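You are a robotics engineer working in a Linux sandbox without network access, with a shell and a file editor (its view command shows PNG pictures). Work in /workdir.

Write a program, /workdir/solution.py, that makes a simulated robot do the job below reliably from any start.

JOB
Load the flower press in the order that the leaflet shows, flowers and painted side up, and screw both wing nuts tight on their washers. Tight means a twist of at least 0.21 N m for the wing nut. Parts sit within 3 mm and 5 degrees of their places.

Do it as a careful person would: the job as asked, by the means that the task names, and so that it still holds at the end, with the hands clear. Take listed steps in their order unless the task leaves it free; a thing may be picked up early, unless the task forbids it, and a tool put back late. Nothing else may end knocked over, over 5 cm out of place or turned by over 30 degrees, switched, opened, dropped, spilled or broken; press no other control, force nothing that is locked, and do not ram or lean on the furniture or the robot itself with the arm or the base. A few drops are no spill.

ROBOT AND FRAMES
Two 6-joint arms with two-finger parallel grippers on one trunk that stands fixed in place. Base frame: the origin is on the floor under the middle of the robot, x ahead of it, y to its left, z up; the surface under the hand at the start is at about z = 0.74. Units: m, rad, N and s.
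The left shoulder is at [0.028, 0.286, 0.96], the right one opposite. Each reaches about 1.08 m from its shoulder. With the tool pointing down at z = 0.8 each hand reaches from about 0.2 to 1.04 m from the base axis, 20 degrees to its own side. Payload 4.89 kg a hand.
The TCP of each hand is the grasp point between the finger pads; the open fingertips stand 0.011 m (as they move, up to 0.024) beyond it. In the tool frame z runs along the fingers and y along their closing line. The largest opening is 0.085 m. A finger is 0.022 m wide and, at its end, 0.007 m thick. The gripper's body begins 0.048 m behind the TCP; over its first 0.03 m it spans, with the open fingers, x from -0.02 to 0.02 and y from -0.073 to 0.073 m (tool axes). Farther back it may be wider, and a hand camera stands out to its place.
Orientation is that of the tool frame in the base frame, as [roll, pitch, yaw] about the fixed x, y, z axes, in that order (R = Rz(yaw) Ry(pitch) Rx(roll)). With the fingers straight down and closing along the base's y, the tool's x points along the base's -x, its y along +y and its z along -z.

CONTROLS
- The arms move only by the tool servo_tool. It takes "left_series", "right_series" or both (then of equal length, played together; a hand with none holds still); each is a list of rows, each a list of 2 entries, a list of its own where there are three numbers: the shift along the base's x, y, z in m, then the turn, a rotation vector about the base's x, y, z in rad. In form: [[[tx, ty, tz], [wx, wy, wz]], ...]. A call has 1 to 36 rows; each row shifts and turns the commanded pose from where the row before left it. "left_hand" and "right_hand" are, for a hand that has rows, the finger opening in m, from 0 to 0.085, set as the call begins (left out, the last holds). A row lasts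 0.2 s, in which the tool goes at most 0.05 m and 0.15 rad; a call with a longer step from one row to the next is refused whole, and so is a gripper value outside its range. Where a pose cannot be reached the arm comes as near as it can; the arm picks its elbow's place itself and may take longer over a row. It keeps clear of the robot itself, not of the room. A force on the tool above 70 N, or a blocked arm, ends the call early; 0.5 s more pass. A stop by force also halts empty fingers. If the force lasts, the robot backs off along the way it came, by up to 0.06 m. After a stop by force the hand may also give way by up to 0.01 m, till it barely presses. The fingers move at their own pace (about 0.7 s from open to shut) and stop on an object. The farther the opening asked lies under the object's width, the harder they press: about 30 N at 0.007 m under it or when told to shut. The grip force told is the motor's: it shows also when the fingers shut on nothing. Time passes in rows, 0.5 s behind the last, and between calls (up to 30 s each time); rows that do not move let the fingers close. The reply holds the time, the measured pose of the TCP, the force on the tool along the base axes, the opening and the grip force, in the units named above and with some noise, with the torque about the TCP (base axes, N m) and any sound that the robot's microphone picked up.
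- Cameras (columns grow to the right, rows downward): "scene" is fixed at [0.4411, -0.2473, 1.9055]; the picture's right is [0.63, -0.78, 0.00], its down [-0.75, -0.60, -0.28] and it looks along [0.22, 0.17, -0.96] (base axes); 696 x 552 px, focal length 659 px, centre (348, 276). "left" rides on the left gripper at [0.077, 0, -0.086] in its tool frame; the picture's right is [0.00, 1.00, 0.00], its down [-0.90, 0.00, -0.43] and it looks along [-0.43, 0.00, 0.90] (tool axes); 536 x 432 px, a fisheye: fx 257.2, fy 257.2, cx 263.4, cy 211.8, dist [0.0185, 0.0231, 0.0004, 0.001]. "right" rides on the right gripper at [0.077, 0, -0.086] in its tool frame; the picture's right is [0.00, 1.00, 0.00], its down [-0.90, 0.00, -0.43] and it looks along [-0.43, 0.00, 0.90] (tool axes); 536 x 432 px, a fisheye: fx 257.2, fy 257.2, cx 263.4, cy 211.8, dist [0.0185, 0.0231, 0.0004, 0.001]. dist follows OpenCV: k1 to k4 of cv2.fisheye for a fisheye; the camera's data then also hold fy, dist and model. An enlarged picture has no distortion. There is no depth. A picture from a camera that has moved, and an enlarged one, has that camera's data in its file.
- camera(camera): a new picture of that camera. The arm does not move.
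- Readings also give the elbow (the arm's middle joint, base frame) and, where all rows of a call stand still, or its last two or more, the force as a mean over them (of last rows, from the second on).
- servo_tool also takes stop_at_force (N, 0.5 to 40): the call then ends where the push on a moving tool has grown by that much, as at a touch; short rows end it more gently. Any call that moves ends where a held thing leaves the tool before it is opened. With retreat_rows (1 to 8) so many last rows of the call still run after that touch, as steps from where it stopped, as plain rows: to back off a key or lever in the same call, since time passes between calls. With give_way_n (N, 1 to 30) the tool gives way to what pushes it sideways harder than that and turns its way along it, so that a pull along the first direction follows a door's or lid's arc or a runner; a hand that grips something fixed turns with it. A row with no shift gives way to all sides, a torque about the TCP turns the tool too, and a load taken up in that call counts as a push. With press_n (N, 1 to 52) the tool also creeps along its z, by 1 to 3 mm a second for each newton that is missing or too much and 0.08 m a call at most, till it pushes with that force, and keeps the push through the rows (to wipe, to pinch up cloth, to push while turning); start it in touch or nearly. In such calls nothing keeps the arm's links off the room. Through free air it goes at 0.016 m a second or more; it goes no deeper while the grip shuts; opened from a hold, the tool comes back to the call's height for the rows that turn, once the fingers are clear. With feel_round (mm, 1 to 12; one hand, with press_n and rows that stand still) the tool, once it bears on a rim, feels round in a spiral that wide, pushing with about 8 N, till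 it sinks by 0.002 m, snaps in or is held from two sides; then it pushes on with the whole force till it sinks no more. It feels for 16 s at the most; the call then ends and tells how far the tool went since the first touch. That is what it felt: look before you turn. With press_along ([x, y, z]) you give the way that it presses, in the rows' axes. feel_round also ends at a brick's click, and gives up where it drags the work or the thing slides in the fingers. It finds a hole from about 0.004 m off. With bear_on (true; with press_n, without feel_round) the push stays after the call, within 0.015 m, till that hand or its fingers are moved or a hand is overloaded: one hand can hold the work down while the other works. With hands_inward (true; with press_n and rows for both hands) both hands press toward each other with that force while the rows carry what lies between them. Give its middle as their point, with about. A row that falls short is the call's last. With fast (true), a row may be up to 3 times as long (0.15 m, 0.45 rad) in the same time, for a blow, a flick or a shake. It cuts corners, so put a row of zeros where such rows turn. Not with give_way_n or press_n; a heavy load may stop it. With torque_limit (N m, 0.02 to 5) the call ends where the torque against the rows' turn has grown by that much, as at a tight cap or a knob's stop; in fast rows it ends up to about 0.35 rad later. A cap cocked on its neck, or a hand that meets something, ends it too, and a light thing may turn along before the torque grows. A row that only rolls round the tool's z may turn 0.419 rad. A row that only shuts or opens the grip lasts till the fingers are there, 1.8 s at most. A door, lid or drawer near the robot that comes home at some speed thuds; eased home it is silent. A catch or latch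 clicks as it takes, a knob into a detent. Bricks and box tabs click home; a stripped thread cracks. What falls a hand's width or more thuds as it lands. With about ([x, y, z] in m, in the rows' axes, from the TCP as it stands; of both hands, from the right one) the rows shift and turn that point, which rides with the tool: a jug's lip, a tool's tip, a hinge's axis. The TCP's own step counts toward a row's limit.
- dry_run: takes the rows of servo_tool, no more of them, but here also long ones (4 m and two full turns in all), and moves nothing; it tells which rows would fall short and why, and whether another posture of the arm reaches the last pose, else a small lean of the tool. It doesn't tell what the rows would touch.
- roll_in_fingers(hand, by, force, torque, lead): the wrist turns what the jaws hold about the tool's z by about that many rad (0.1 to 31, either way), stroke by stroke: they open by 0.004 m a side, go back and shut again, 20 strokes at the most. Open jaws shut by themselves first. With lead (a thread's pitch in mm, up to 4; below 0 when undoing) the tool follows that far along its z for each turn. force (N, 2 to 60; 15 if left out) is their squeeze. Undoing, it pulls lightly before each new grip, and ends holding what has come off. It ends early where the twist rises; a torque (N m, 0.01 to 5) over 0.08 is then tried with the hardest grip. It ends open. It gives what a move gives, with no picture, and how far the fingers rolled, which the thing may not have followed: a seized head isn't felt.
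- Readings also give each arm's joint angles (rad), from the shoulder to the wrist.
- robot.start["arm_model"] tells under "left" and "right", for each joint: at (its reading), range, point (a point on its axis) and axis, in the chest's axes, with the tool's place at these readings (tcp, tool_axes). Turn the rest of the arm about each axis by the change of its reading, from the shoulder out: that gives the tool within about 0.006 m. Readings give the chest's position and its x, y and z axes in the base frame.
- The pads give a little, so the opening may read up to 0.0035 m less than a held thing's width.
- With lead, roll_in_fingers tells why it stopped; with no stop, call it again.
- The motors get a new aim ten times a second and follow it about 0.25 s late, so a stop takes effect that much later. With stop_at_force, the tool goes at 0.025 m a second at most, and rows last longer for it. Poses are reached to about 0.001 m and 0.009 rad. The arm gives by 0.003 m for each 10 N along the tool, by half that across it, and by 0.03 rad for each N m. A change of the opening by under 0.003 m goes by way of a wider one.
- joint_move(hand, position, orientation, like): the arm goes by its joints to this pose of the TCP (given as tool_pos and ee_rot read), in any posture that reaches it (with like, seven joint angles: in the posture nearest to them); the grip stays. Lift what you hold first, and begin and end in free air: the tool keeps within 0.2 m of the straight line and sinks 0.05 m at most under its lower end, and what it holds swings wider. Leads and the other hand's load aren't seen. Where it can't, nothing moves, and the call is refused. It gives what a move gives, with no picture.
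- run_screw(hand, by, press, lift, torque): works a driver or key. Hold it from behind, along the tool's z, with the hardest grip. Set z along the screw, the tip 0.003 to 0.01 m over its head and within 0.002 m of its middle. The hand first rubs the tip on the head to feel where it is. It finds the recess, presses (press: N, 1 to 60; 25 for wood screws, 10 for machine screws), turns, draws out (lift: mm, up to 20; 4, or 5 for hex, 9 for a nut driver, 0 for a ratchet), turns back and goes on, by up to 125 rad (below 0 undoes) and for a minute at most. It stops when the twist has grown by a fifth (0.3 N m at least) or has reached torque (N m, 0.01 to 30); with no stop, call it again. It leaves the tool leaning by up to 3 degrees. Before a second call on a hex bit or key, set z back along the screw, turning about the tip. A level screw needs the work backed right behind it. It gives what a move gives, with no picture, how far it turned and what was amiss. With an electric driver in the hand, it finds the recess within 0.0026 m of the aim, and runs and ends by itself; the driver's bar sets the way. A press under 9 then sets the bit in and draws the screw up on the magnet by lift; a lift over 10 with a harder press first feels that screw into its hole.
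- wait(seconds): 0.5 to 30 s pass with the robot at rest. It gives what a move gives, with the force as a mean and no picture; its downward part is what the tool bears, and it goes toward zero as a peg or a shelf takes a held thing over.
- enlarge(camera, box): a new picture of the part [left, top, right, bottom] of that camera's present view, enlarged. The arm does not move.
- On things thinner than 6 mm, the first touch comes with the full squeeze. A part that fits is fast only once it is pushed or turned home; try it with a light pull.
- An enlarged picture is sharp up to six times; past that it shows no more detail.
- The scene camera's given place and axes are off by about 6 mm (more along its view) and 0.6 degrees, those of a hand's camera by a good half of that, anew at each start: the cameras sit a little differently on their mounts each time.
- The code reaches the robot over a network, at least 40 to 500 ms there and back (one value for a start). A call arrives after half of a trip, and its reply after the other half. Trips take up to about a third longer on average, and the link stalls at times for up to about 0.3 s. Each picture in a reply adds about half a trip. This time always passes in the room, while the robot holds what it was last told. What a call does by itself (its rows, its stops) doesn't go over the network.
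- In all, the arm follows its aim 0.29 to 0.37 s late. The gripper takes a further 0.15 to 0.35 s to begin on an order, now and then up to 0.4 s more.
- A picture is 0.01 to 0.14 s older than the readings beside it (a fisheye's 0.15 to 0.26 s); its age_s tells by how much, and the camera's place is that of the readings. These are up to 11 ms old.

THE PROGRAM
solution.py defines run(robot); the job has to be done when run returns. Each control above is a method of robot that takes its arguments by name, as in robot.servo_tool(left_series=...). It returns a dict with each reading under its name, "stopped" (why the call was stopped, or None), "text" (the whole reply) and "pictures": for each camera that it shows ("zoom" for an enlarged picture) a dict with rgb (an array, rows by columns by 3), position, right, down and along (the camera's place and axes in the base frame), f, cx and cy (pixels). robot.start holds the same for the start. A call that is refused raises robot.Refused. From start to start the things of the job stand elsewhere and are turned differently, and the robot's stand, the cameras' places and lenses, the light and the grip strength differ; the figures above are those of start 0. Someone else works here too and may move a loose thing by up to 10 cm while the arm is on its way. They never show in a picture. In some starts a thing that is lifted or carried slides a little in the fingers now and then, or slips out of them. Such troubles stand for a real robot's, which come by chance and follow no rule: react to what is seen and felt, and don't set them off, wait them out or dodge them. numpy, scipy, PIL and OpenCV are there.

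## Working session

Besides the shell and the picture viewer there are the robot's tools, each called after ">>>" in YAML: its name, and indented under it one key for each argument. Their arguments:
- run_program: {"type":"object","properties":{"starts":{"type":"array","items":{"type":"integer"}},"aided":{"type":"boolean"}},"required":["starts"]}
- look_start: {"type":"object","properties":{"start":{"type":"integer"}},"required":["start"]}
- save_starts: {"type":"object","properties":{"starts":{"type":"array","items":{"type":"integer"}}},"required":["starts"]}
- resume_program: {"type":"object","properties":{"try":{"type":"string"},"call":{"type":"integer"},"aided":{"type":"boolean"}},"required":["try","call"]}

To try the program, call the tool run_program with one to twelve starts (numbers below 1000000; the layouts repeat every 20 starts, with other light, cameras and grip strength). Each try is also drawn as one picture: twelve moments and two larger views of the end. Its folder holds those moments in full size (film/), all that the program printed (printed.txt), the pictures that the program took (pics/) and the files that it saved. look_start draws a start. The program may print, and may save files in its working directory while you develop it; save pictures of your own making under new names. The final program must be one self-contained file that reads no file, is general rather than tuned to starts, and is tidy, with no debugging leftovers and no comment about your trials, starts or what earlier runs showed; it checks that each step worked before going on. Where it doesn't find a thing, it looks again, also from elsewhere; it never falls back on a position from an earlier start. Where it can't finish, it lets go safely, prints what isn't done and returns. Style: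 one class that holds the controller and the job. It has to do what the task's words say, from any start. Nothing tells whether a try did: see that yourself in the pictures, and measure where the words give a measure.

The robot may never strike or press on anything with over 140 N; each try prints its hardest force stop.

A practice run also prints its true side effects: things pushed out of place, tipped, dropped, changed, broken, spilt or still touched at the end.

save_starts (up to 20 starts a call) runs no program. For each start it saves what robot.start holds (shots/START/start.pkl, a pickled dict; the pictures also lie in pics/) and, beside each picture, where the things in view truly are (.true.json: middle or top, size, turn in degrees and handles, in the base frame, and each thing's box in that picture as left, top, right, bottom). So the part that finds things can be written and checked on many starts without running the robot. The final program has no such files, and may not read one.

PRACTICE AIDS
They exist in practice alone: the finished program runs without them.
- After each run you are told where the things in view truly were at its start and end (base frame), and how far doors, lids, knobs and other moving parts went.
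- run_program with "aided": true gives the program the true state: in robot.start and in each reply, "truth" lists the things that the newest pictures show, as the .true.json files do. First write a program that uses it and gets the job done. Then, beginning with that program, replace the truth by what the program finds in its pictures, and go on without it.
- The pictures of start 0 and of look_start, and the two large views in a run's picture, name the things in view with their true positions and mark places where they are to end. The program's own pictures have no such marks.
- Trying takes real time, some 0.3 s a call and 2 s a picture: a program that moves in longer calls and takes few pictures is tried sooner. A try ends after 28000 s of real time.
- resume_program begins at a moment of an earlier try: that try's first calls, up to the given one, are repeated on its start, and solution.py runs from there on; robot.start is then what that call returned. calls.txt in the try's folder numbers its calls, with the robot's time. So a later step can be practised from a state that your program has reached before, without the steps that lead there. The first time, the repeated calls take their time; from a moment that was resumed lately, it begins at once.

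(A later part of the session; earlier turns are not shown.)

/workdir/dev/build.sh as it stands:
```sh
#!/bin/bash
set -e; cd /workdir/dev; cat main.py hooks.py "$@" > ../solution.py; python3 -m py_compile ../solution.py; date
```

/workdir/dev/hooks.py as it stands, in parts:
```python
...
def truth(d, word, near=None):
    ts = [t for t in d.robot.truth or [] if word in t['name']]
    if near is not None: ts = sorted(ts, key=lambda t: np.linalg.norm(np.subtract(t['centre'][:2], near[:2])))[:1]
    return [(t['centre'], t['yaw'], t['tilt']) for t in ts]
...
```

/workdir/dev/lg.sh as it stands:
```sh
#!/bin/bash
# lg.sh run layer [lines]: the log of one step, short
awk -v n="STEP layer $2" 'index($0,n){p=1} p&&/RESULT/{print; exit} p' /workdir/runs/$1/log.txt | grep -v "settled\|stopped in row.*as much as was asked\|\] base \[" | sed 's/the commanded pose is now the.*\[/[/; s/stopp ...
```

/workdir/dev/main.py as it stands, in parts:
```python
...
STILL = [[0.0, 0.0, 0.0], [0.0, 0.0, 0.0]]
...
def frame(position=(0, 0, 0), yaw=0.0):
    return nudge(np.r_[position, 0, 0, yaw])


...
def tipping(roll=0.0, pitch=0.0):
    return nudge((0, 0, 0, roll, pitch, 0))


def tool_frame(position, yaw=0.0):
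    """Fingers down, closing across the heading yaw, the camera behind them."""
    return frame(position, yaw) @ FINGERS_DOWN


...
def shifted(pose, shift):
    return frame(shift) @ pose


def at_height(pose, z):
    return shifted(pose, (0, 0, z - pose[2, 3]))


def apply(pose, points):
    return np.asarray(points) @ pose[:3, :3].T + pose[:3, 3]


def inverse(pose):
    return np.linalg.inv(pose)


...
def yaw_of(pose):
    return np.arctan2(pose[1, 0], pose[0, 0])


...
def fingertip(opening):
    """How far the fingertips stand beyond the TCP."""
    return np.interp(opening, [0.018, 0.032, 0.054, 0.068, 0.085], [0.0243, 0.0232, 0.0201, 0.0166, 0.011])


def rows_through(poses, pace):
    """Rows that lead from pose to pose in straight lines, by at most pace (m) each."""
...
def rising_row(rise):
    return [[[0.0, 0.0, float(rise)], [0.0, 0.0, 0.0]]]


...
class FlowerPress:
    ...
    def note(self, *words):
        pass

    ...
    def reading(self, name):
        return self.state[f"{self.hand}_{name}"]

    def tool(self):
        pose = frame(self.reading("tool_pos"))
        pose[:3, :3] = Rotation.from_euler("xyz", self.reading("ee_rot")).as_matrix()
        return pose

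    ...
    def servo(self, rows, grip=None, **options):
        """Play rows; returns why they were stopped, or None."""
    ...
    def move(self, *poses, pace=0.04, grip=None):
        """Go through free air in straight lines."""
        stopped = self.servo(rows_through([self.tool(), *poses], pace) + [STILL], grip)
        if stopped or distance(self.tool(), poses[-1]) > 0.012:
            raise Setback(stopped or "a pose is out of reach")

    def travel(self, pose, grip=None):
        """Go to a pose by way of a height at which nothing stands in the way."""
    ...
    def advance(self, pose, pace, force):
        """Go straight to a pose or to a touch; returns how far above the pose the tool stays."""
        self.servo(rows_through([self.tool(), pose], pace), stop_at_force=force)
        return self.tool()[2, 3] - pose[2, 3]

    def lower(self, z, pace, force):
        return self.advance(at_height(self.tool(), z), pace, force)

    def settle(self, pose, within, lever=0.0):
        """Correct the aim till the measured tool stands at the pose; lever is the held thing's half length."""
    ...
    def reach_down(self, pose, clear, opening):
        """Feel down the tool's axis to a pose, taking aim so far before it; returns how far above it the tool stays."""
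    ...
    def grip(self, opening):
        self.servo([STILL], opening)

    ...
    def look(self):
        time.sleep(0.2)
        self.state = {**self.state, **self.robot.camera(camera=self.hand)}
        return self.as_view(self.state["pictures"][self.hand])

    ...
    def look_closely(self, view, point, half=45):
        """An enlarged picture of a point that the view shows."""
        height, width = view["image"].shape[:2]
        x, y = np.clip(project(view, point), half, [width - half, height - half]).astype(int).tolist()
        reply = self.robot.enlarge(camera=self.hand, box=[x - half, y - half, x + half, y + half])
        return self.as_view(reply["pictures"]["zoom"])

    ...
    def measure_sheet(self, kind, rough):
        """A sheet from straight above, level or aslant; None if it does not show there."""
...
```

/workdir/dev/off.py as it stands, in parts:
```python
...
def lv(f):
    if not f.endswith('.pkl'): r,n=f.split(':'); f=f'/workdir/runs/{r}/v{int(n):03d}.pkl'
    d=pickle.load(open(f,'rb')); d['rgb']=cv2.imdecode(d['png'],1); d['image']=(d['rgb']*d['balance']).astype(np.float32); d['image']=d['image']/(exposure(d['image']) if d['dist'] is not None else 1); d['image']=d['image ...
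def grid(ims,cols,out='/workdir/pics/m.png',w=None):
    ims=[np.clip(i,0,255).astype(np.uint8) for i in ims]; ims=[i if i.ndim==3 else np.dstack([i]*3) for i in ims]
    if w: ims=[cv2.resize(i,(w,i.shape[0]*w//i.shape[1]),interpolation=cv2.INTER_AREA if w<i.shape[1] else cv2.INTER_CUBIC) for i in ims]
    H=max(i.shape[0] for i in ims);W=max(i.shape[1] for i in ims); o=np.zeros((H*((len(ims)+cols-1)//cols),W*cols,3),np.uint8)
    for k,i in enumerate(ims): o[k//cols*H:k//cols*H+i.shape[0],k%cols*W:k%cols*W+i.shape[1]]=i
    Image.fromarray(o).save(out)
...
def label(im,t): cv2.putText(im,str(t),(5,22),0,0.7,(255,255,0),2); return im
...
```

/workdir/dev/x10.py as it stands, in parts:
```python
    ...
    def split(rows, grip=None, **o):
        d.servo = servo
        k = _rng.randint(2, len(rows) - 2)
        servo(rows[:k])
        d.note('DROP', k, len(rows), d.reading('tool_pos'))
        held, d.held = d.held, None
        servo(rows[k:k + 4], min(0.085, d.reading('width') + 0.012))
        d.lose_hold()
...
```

```bash
cd /workdir/runs; for r in 023_start74 024_start79; do grep " X \|Error\|Setback" $r/log.txt | sed 's/.*X //; s/\[.*, \(.*\)\]/\1/' | awk '{printf "%s | ", $0} /lifted/{print ""}'; echo; done
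```

```text
A touch tip -1.6 w 0.0601 0.3 0.6 | A shut tip 0.6 w 0.0471 4.0 8.8 | A lifted tip 3.8 w 0.0453 0.1 0.1 | 
B touch tip -1.6 w 0.0585 0.0 1.6 | B shut tip 0.2 w 0.0455 3.8 9.6 | B lifted tip 2.9 w 0.0435 0.0 -0.7 | 
C touch tip -3.9 w 0.06 0.1 1.3 | C shut tip -2.2 w 0.0475 2.4 5.5 | C lifted tip -1.1 w 0.0459 0.0 0.4 | 
D touch tip -1.3 w 0.0606 0.4 0.5 | D shut tip 0.4 w 0.0461 2.1 8.0 | D lifted tip 4.1 w 0.0485 0.1 0.0 | 
E touch tip -1.7 w 0.0584 0.1 0.7 | pressed tip -1.6 w 0.0591 0.5 5.4 | E shut tip -0.0 w 0.0483 6.3 12.7 | E lifted tip 0.5 w 0.0452 0.1 0.5 | 
A touch tip -3.2 w 0.0603 0.2 1.4 | A shut tip -1.7 w 0.0477 0.9 9.2 | A lifted tip 2.0 w 0.046 0.0 0.7 | 
B touch tip -1.5 w 0.0583 0.4 1.0 | B shut tip 0.4 w 0.0448 0.0 2.1 | B lifted tip 10.6 w 0.046 0.0 0.9 | 
C touch tip -2.7 w 0.06 0.4 -0.3 | C shut tip -1.0 w 0.0469 1.1 5.3 | C lifted tip 0.9 w 0.0462 0.1 -0.4 | 
D touch tip -4.3 w 0.0601 0.3 1.9 | D shut tip -2.7 w 0.0462 0.1 6.2 | D lifted tip -1.9 w 0.0457 0.1 0.3 | 
E touch tip -3.9 w 0.0584 0.0 0.3 | pressed tip -3.9 w 0.0587 0.7 4.8 | E shut tip -2.3 w 0.0473 5.9 11.3 | E lifted tip 1.7 w 0.0598 2.0 0.3 | 

A touch tip -0.1 w 0.0604 0.3 1.7 | A shut tip -0.2 w 0.0468 2.1 4.0 | A lifted tip 7.2 w 0.0466 0.0 -0.3 | 
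B touch tip -0.7 w 0.0584 0.5 0.4 | B shut tip -2.4 w 0.0462 0.1 1.1 | B lifted tip 6.6 w 0.0462 0.0 0.0 | 
C touch tip -0.5 w 0.0605 0.2 1.7 | C shut tip -2.4 w 0.0466 0.2 7.1 | C lifted tip 4.4 w 0.0466 0.2 -0.9 | 
D touch tip 2.8 w 0.0605 0.1 0.8 | D shut tip 0.2 w 0.0469 1.3 8.4 | D lifted tip 5.6 w 0.0464 0.0 0.6 | 
E touch tip 0.8 w 0.0584 0.0 0.4 | pressed tip 0.5 w 0.0584 0.6 5.8 | E shut tip -0.3 w 0.0443 2.3 7.4 | E lifted tip 6.0 w 0.0514 0.0 -0.2 | 
A touch tip 1.8 w 0.0604 0.3 0.7 | A shut tip 0.0 w 0.0464 0.1 1.7 | A lifted tip 8.5 w 0.0464 0.0 -1.3 | 
B touch tip 0.7 w 0.0586 0.1 0.4 | B shut tip -0.1 w 0.0461 0.3 4.0 | B lifted tip 8.0 w 0.0461 0.0 0.8 | 
C touch tip 2.2 w 0.0605 0.1 0.7 | C shut tip -0.2 w 0.0464 1.0 5.8 | C lifted tip 6.5 w 0.0464 0.1 0.2 | 
D touch tip 1.9 w 0.0604 0.0 1.0 | D shut tip -0.7 w 0.0462 0.7 9.5 | D lifted tip 4.8 w 0.0462 0.0 -0.8 | 
E touch tip 1.3 w 0.0585 0.1 0.6 | pressed tip 0.9 w 0.0585 1.1 5.9 | E shut tip 0.1 w 0.0467 0.7 6.8 | E lifted tip 7.3 w 0.0464 0.1 -0.1 | 
```

```bash
cd /workdir/dev; cat > x12.py <<'EOF'
import glob as _g
def _ck(run, call):
    return run, max(int(n) for n in (f.split('ck_')[1][:-4] for f in _g.glob(f'/workdir/runs/{run}/ck_*.pkl')) if n.isdigit() and int(n) <= call)
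RESUME = {74: _ck('022_start74', 107)}
def script(d):
    d.hand = 'left'
    kind, sheet = 'pink blotter', frame((0.6387, -0.0168, 0.7635), -0.1)
    def st(tag): d.note('X', tag, 'z', round((d.tool()[2, 3] - 0.74) * 1000, 1), 'tip', round((d.tool()[2, 3] - fingertip(d.reading('width')) - 0.74) * 1000, 1), 'w', d.reading('width'), d.reading('grasp_force'), d.reading('wrist_force'))
    def pic():
        for s in (1, -1): d.look_closely(v, apply(d.tool(), (0.011, s * 0.027, 0.02)), 40)
    for way in 'AB':
        sheet = d.measure_sheet(kind, at_height(frame(sheet[:3, 3], yaw_of(sheet)), 0.7635))
        grasp = frame(sheet[:3, 3], yaw_of(sheet)) @ tool_frame((0, 0, fingertip(0.06) - 0.009))
        d.reach_down(grasp, 0.014, 0.06); st(way + ' touch')
        if way == 'B':
            d.settle(at_height(d.tool(), 0.74 + fingertip(0.054) + 0.0004), 0.0004); st('raised')
        for w in (0.06, 0.056, 0.0525, 0.049):
            d.grip(w); d.servo([STILL] * 2); st(w); v = d.look(); pic()
        d.servo(rising_row(0.005) * 2 + [STILL] * 2); st(way + ' lifted')
        d.grip(0.066)
EOF
./build.sh x12.py
```

```text
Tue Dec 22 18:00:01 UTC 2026
```

>>> resume_program:
  try: "022_start74"
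  call: 107

```text
start 74: the program ran to its end; ended at 279 s after 57 calls; force stops 0; side effects: none; picture: runs/025_start74/film.png
truly, at the start (base frame, m): flower press base middle [0.635, -0.116, 0.77], turned -11.0 degrees; corrugated spacer middle [0.705, 0.111, 0.764], turned 19.0 degrees; flower blotter middle [0.68, 0.185, 0.763], turned 19.0 degrees; pink blotter middle [0.712, -0.318, 0.763], turned -7.0 degrees; corrugated spacer middle [0.703, -0.396, 0.764], turned -7.0 degrees; flower blotter middle [0.685, -0.551, 0.763], turned -7.0 degrees; pink blotter middle [0.63, 0.333, 0.763], turned 19.0 degrees; corrugated spacer middle [0.655, 0.259, 0.764], turned 19.0 degrees; press top board middle [0.694, -0.473, 0.767], turned -7.0 degrees; washer middle [0.588, 0.09, 0.762], turned -71.0 degrees; washer middle [0.593, -0.321, 0.762], turned -97.0 degrees; wing nut middle [0.489, -0.09, 0.749], turned 40.0 degrees; wing nut middle [0.573, -0.211, 0.749], turned 41.0 degrees; blotter tray middle [0.647, 0.215, 0.753], turned -71.0 degrees; spacer tray middle [0.677, -0.432, 0.753], turned -97.0 degrees
truly, at the end (base frame, m): flower press base middle [0.635, -0.116, 0.77], turned -11.0 degrees; corrugated spacer middle [0.705, 0.111, 0.764], turned 19.0 degrees; flower blotter middle [0.635, -0.116, 0.762], turned -10.0 degrees; pink blotter middle [0.712, -0.318, 0.763], turned -7.0 degrees; corrugated spacer middle [0.703, -0.396, 0.764], turned -7.0 degrees; flower blotter middle [0.685, -0.551, 0.763], turned -7.0 degrees; pink blotter middle [0.639, -0.016, 0.741], turned -6.0 degrees; corrugated spacer middle [0.634, -0.117, 0.759], turned -11.0 degrees; press top board middle [0.694, -0.473, 0.767], turned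 -7.0 degrees; washer middle [0.588, 0.09, 0.762], turned -71.0 degrees; washer middle [0.593, -0.321, 0.762], turned -97.0 degrees; wing nut middle [0.489, -0.09, 0.749], turned 40.0 degrees; wing nut middle [0.573, -0.211, 0.749], turned 41.0 degrees; blotter tray middle [0.647, 0.215, 0.753], turned -71.0 degrees; flower press leaflet middle [0.972, -0.059, 0.873], turned -87.0 degrees; spacer tray middle [0.677, -0.432, 0.753], turned -97.0 degrees
```

```bash
cd /workdir/dev; grep " X \|Error\|Setback" ../runs/025_start74/log.txt | cut -c1-120; python3 - <<'EOF'
from off import *
import glob
V=[lv(f) for f in sorted(glob.glob('/workdir/runs/025_start74/v*.pkl'))]
Z=[v for v in V if v['dist'] is None][:8]
grid([label(np.clip(255*(v['rgb']/255.)**0.6,0,255).astype(np.uint8),v['opening']) for v in Z[0::2]+Z[1::2]],4,w=360)
EOF
```

```text
[5 215s v1] X A touch z 18.8 tip 0.3 w 0.0603 0.2 [0.7, 0.9, 1.2]
[7 218s v1] X 0.06 z 18.9 tip 0.4 w 0.0603 0.1 [0.7, 0.2, 0.1]
[12 222s v4] X 0.056 z 19.6 tip 0.2 w 0.0569 0.5 [0.1, 0.7, 1.9]
[17 228s v7] X 0.0525 z 21.0 tip 0.7 w 0.0524 2.6 [-0.6, 0.4, 5.4]
[22 234s v10] X 0.049 z 22.4 tip 1.7 w 0.0495 1.4 [-1.3, 1.6, 9.9]
[26 237s v13] X A lifted z 26.7 tip 5.9 w 0.0489 0.0 [0.7, 0.0, 0.8]
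[34 253s v14] X B touch z 18.8 tip 0.3 w 0.0604 0.0 [-0.1, -0.1, -0.5]
[35 254s v14] X raised z 20.0 tip 1.5 w 0.0604 0.0 [0.0, -0.2, -0.5]
[37 257s v14] X 0.06 z 20.0 tip 1.5 w 0.0604 0.0 [0.4, -0.1, 0.0]
[42 263s v17] X 0.056 z 20.0 tip 0.6 w 0.0566 0.1 [-1.5, 0.0, 0.2]
[47 268s v20] X 0.0525 z 21.4 tip 1.2 w 0.0531 0.7 [-1.2, 0.6, 2.9]
[52 274s v23] X 0.049 z 22.5 tip 1.8 w 0.0497 2.2 [-1.2, 1.7, 6.5]
[56 277s v26] X B lifted z 27.4 tip 6.5 w 0.0485 0.1 [-0.9, -0.3, 0.4]
```

View /workdir/pics/m.png

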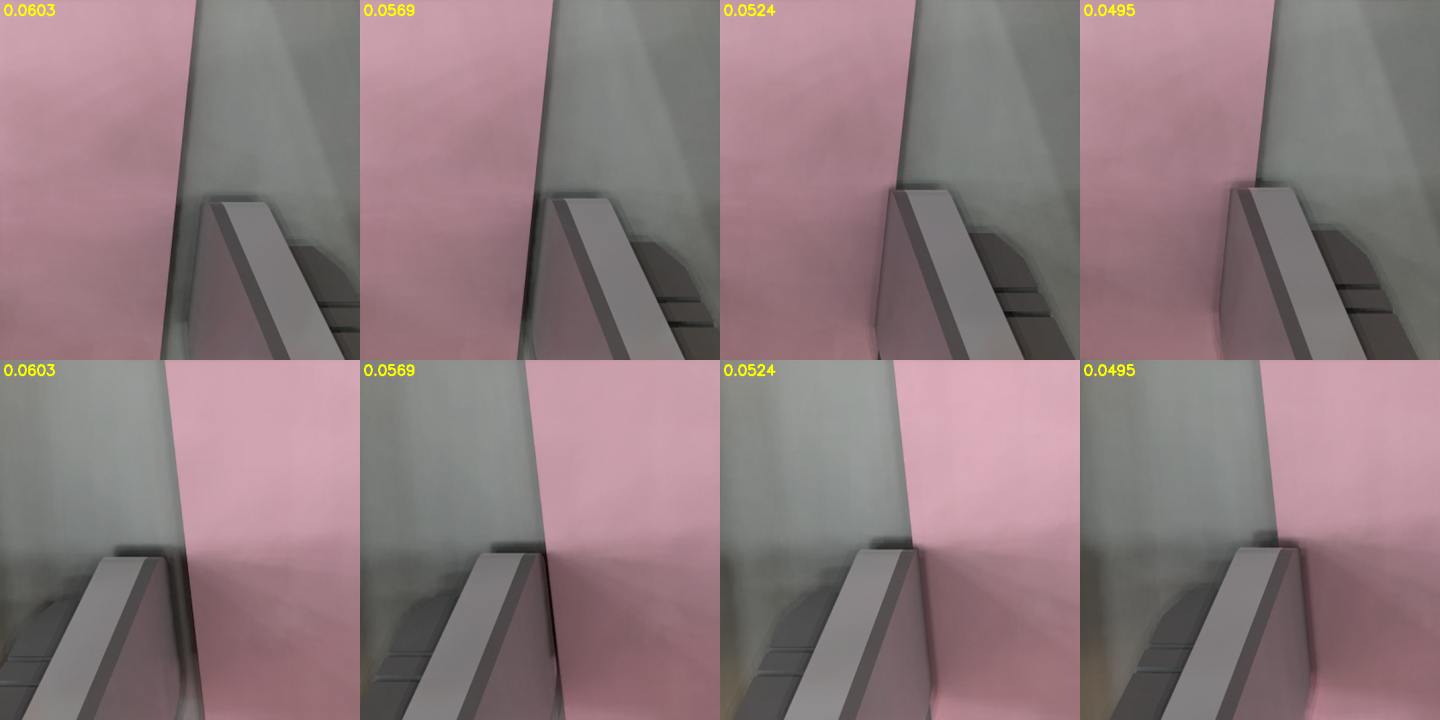

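```bash
cd /workdir/dev
cat > x12.py <<'EOF'
import glob as _g
def _ck(run, call):
    return run, max(int(n) for n in (f.split('ck_')[1][:-4] for f in _g.glob(f'/workdir/runs/{run}/ck_*.pkl')) if n.isdigit() and int(n) <= call)
RESUME = {74: _ck('022_start74', 107)}
def script(d):
    d.hand = 'left'
    kind, sheet = 'pink blotter', frame((0.6387, -0.0168, 0.7635), -0.1)
    def st(tag): d.note('X', tag, 'tip', round((apply(d.tool(), (0, 0, fingertip(d.reading('width'))))[2] - 0.74) * 1000, 1), 'w', d.reading('width'), d.reading('grasp_force'), d.reading('wrist_force'))
    def again(sheet):
        sheet = d.measure_sheet(kind, at_height(frame(sheet[:3, 3], yaw_of(sheet)), 0.745))
        return at_height(frame(sheet[:3, 3], yaw_of(sheet)), 0.742)
    for pitch, w in ((0, 0.0532), (0, 0.0522), (0, 0.051), (-0.25, 0.0522), (-0.25, 0.049), (-0.5, 0.0522), (-0.5, 0.049), (0.5, 0.049), (0.8, 0.0522), (0.8, 0.049)):
        sheet = again(sheet)
        corner = np.sign(pitch) * 0.011
        grasp = sheet @ frame((0, 0, -0.006)) @ tipping(0, pitch) @ tool_frame((-corner, 0, fingertip(0.058)))
        d.travel(at_height(grasp, 0.86), 0.058)
        d.advance(shifted(grasp, (0, 0, 0.014)), 0.005, 4); d.settle(shifted(grasp, (0, 0, 0.014)), 0.0008, 0.04)
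        d.advance(grasp, 0.003, 3); st(f'p{pitch} w{w} touch')
        d.grip(w); d.servo([STILL] * 2); st('shut')
        z = d.tool()[2, 3]
        d.servo(rising_row(0.004) * 4 + [STILL] * 2); d.look(); st(f'{truth(d, kind, sheet[:3, 3])} lifted')
        d.lower(z + 0.001, 0.003, 3); d.grip(0.066); d.move(at_height(d.tool(), 0.86))
    for name, at, press in (('side', (0.099, 0, 0), 2), ('top', (0.0, 0, 0), 2)):
        sheet = again(sheet)
        start = tool_frame(apply(sheet, at) + (0, 0, fingertip(0) - 0.005), yaw_of(sheet))
        d.reach_down(start, 0.012, 0.0); st(name + ' touch')
        d.servo(rows_through([np.eye(4), frame(-0.025 * sheet[:3, 0])], 0.004), press_n=press); st('slid')
        new = again(sheet); d.note('X', 'moved', (inverse(sheet) @ new)[:2, 3], 'lifted')
EOF
./build.sh x12.py
```

```text
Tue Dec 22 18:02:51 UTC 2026
```

>>> resume_program:
  try: "022_start74"
  call: 107
  aided: true

```text
start 74: the program ran to its end; ended at 477 s after 145 calls; force stops 0; side effects: none; picture: runs/026_start74/film.png
truly, at the start (base frame, m): flower press base middle [0.635, -0.116, 0.77], turned -11.0 degrees; corrugated spacer middle [0.705, 0.111, 0.764], turned 19.0 degrees; flower blotter middle [0.68, 0.185, 0.763], turned 19.0 degrees; pink blotter middle [0.712, -0.318, 0.763], turned -7.0 degrees; corrugated spacer middle [0.703, -0.396, 0.764], turned -7.0 degrees; flower blotter middle [0.685, -0.551, 0.763], turned -7.0 degrees; pink blotter middle [0.63, 0.333, 0.763], turned 19.0 degrees; corrugated spacer middle [0.655, 0.259, 0.764], turned 19.0 degrees; press top board middle [0.694, -0.473, 0.767], turned -7.0 degrees; washer middle [0.588, 0.09, 0.762], turned -71.0 degrees; washer middle [0.593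, -0.321, 0.762], turned -97.0 degrees; wing nut middle [0.489, -0.09, 0.749], turned 40.0 degrees; wing nut middle [0.573, -0.211, 0.749], turned 41.0 degrees; blotter tray middle [0.647, 0.215, 0.753], turned -71.0 degrees; spacer tray middle [0.677, -0.432, 0.753], turned -97.0 degrees
truly, at the end (base frame, m): flower press base middle [0.635, -0.116, 0.77], turned -11.0 degrees; corrugated spacer middle [0.705, 0.111, 0.764], turned 19.0 degrees; flower blotter middle [0.635, -0.116, 0.762], turned -10.0 degrees; pink blotter middle [0.712, -0.318, 0.763], turned -7.0 degrees; corrugated spacer middle [0.703, -0.396, 0.764], turned -7.0 degrees; flower blotter middle [0.685, -0.551, 0.763], turned -7.0 degrees; pink blotter middle [0.606, -0.017, 0.741], turned -6.0 degrees; corrugated spacer middle [0.634, -0.117, 0.759], turned -11.0 degrees; press top board middle [0.694, -0.473, 0.767], turned -7.0 degrees; washer middle [0.588, 0.09, 0.762], turned -71.0 degrees; washer middle [0.593, -0.321, 0.762], turned -97.0 degrees; wing nut middle [0.489, -0.09, 0.749], turned 40.0 degrees; wing nut middle [0.573, -0.211, 0.749], turned 41.0 degrees; blotter tray middle [0.647, 0.215, 0.753], turned -71.0 degrees; spacer tray middle [0.677, -0.432, 0.753], turned -97.0 degrees; flower press leaflet middle [0.972, -0.059, 0.873], turned -87.0 degrees
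```

```bash
cd /workdir/runs; grep " X \|Error\|Setback\|blocked" 026_start74/log.txt | sed 's/.*X //' | awk '{printf "%s | ", $0} /lifted/{print ""}' | cut -c1-260
```

```text
p0 w0.0532 touch tip 0.4 w 0.0583 0.1 [0.6, 1.0, 1.2] | shut tip 0.2 w 0.0542 0.5 [-0.2, -2.8, 1.9] | [([0.638, -0.017, 0.741], -6.0, 0)] lifted tip 14.6 w 0.0536 0.1 [0.3, 0.4, 0.0] | 
p0 w0.0522 touch tip 0.2 w 0.0584 0.1 [0.2, -0.3, 0.9] | shut tip 0.4 w 0.0529 1.5 [0.1, 1.6, 2.9] | [([0.638, -0.017, 0.741], -6.0, 0)] lifted tip 15.3 w 0.0521 0.0 [1.5, -0.9, -0.3] | 
p0 w0.051 touch tip 0.4 w 0.0586 0.3 [0.0, 0.5, 1.5] | shut tip 1.5 w 0.0507 2.8 [-0.9, -0.6, 7.0] | [([0.638, -0.018, 0.741], -6.0, 0)] lifted tip 6.5 w 0.0543 0.1 [0.3, 0.1, -0.5] | 
p-0.25 w0.0522 touch tip 3.0 w 0.0582 0.4 [-0.4, 0.1, 1.2] | shut tip 2.9 w 0.0541 1.8 [0.4, -0.8, 2.8] | [([0.638, -0.018, 0.756], -6.0, 0)] lifted tip 17.8 w 0.0541 1.8 [-0.9, 0.0, 0.6] | 
p-0.25 w0.049 touch tip 2.9 w 0.0584 0.5 [-0.6, 0.7, -0.1] | shut tip 2.7 w 0.054 11.5 [0.2, -0.3, 2.0] | [([0.638, -0.019, 0.755], -6.0, 0)] lifted tip 17.2 w 0.054 11.4 [-0.1, 0.1, 0.0] | 
p-0.5 w0.0522 touch tip 5.7 w 0.0582 0.3 [0.6, -0.2, 0.2] | shut tip 5.4 w 0.0541 3.7 [0.0, -1.0, 3.2] | [([0.637, -0.019, 0.756], -6.0, 0)] lifted tip 20.6 w 0.0541 3.1 [-0.6, 0.0, -0.7] | 
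p-0.5 w0.049 touch tip 5.5 w 0.0585 0.3 [-0.1, 0.0, -0.5] | shut tip 5.6 w 0.0539 11.0 [-0.1, -0.3, 2.9] | [([0.637, -0.019, 0.756], -6.0, 0)] lifted tip 20.3 w 0.0539 11.5 [0.3, 0.0, -0.3] | 
p0.5 w0.049 touch tip 5.5 w 0.0579 0.2 [-0.7, -0.2, 0.6] | shut tip 5.3 w 0.054 10.7 [0.5, -1.6, 3.1] | [([0.636, -0.02, 0.756], -6.0, 0)] lifted tip 20.5 w 0.054 11.0 [-0.6, -0.1, -0.7] | 
p0.8 w0.0522 touch tip 8.1 w 0.0579 0.1 [-1.0, 0.4, -0.1] | shut tip 8.3 w 0.054 3.6 [-0.5, -0.1, 2.7] | [([0.635, -0.021, 0.756], -6.0, 0)] lifted tip 23.5 w 0.054 3.0 [0.4, -0.2, -0.4] | 
p0.8 w0.049 touch tip 8.2 w 0.0588 0.1 [-0.8, 0.2, 1.1] | shut tip 7.9 w 0.0536 12.0 [-0.5, -0.3, 3.8] | [([0.636, -0.021, 0.756], -6.0, 0)] lifted tip 23.2 w 0.0536 11.6 [0.0, 0.2, -0.1] | 
side touch tip -0.3 w 0.0 14.9 [0.1, 0.3, 1.0] | slid tip -0.4 w 0.0 10.3 [2.2, 0.1, 2.6] | moved [-0.02092757  0.00035845] lifted | 
top touch tip 1.7 w 0.0001 10.8 [0.0, 0.6, 0.9] | slid tip 1.3 w 0.0001 10.2 [1.4, -0.6, 2.2] | moved [-0.00918814 -0.00007111] lifted | 
```

```bash
cd /workdir; ls dev; wc -l dev/main.py
```

```text
R.pkl
__pycache__
base.py
build.sh
col.py
e1.py
e10.py
e11.py
e2.py
e3.py
e4.py
e5.py
e6.py
e7.py
e8.py
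e9.py
ed.py
hooks.py
index.pkl
lay.py
leaf.py
lg.sh
main.py
main_v1.py
main_v2.py
main_v3.py
main_v4.py
main_v5.py
main_v6.py
main_v7.py
mont.py
off.py
show.py
small.pkl
t1.py
t10.py
t11.py
t12.py
t13.py
t14.py
t15.py
t16.py
t17.py
t18.py
t19.py
t2.py
t20.py
t21.py
t22.py
t23.py
t24.py
t25.py
t26.py
t27.py
t28.py
t29.py
t3.py
t30.py
t31.py
t4.py
t5.py
t6.py
t7.py
t8.py
t9.py
v0.py
x.pkl
x1.py
x10.py
x11.py
x12.py
x2.py
x3.py
x4.py
x5.py
x6.py
x7.py
x8.py
x9.py
xb.pkl
1226 dev/main.py
```

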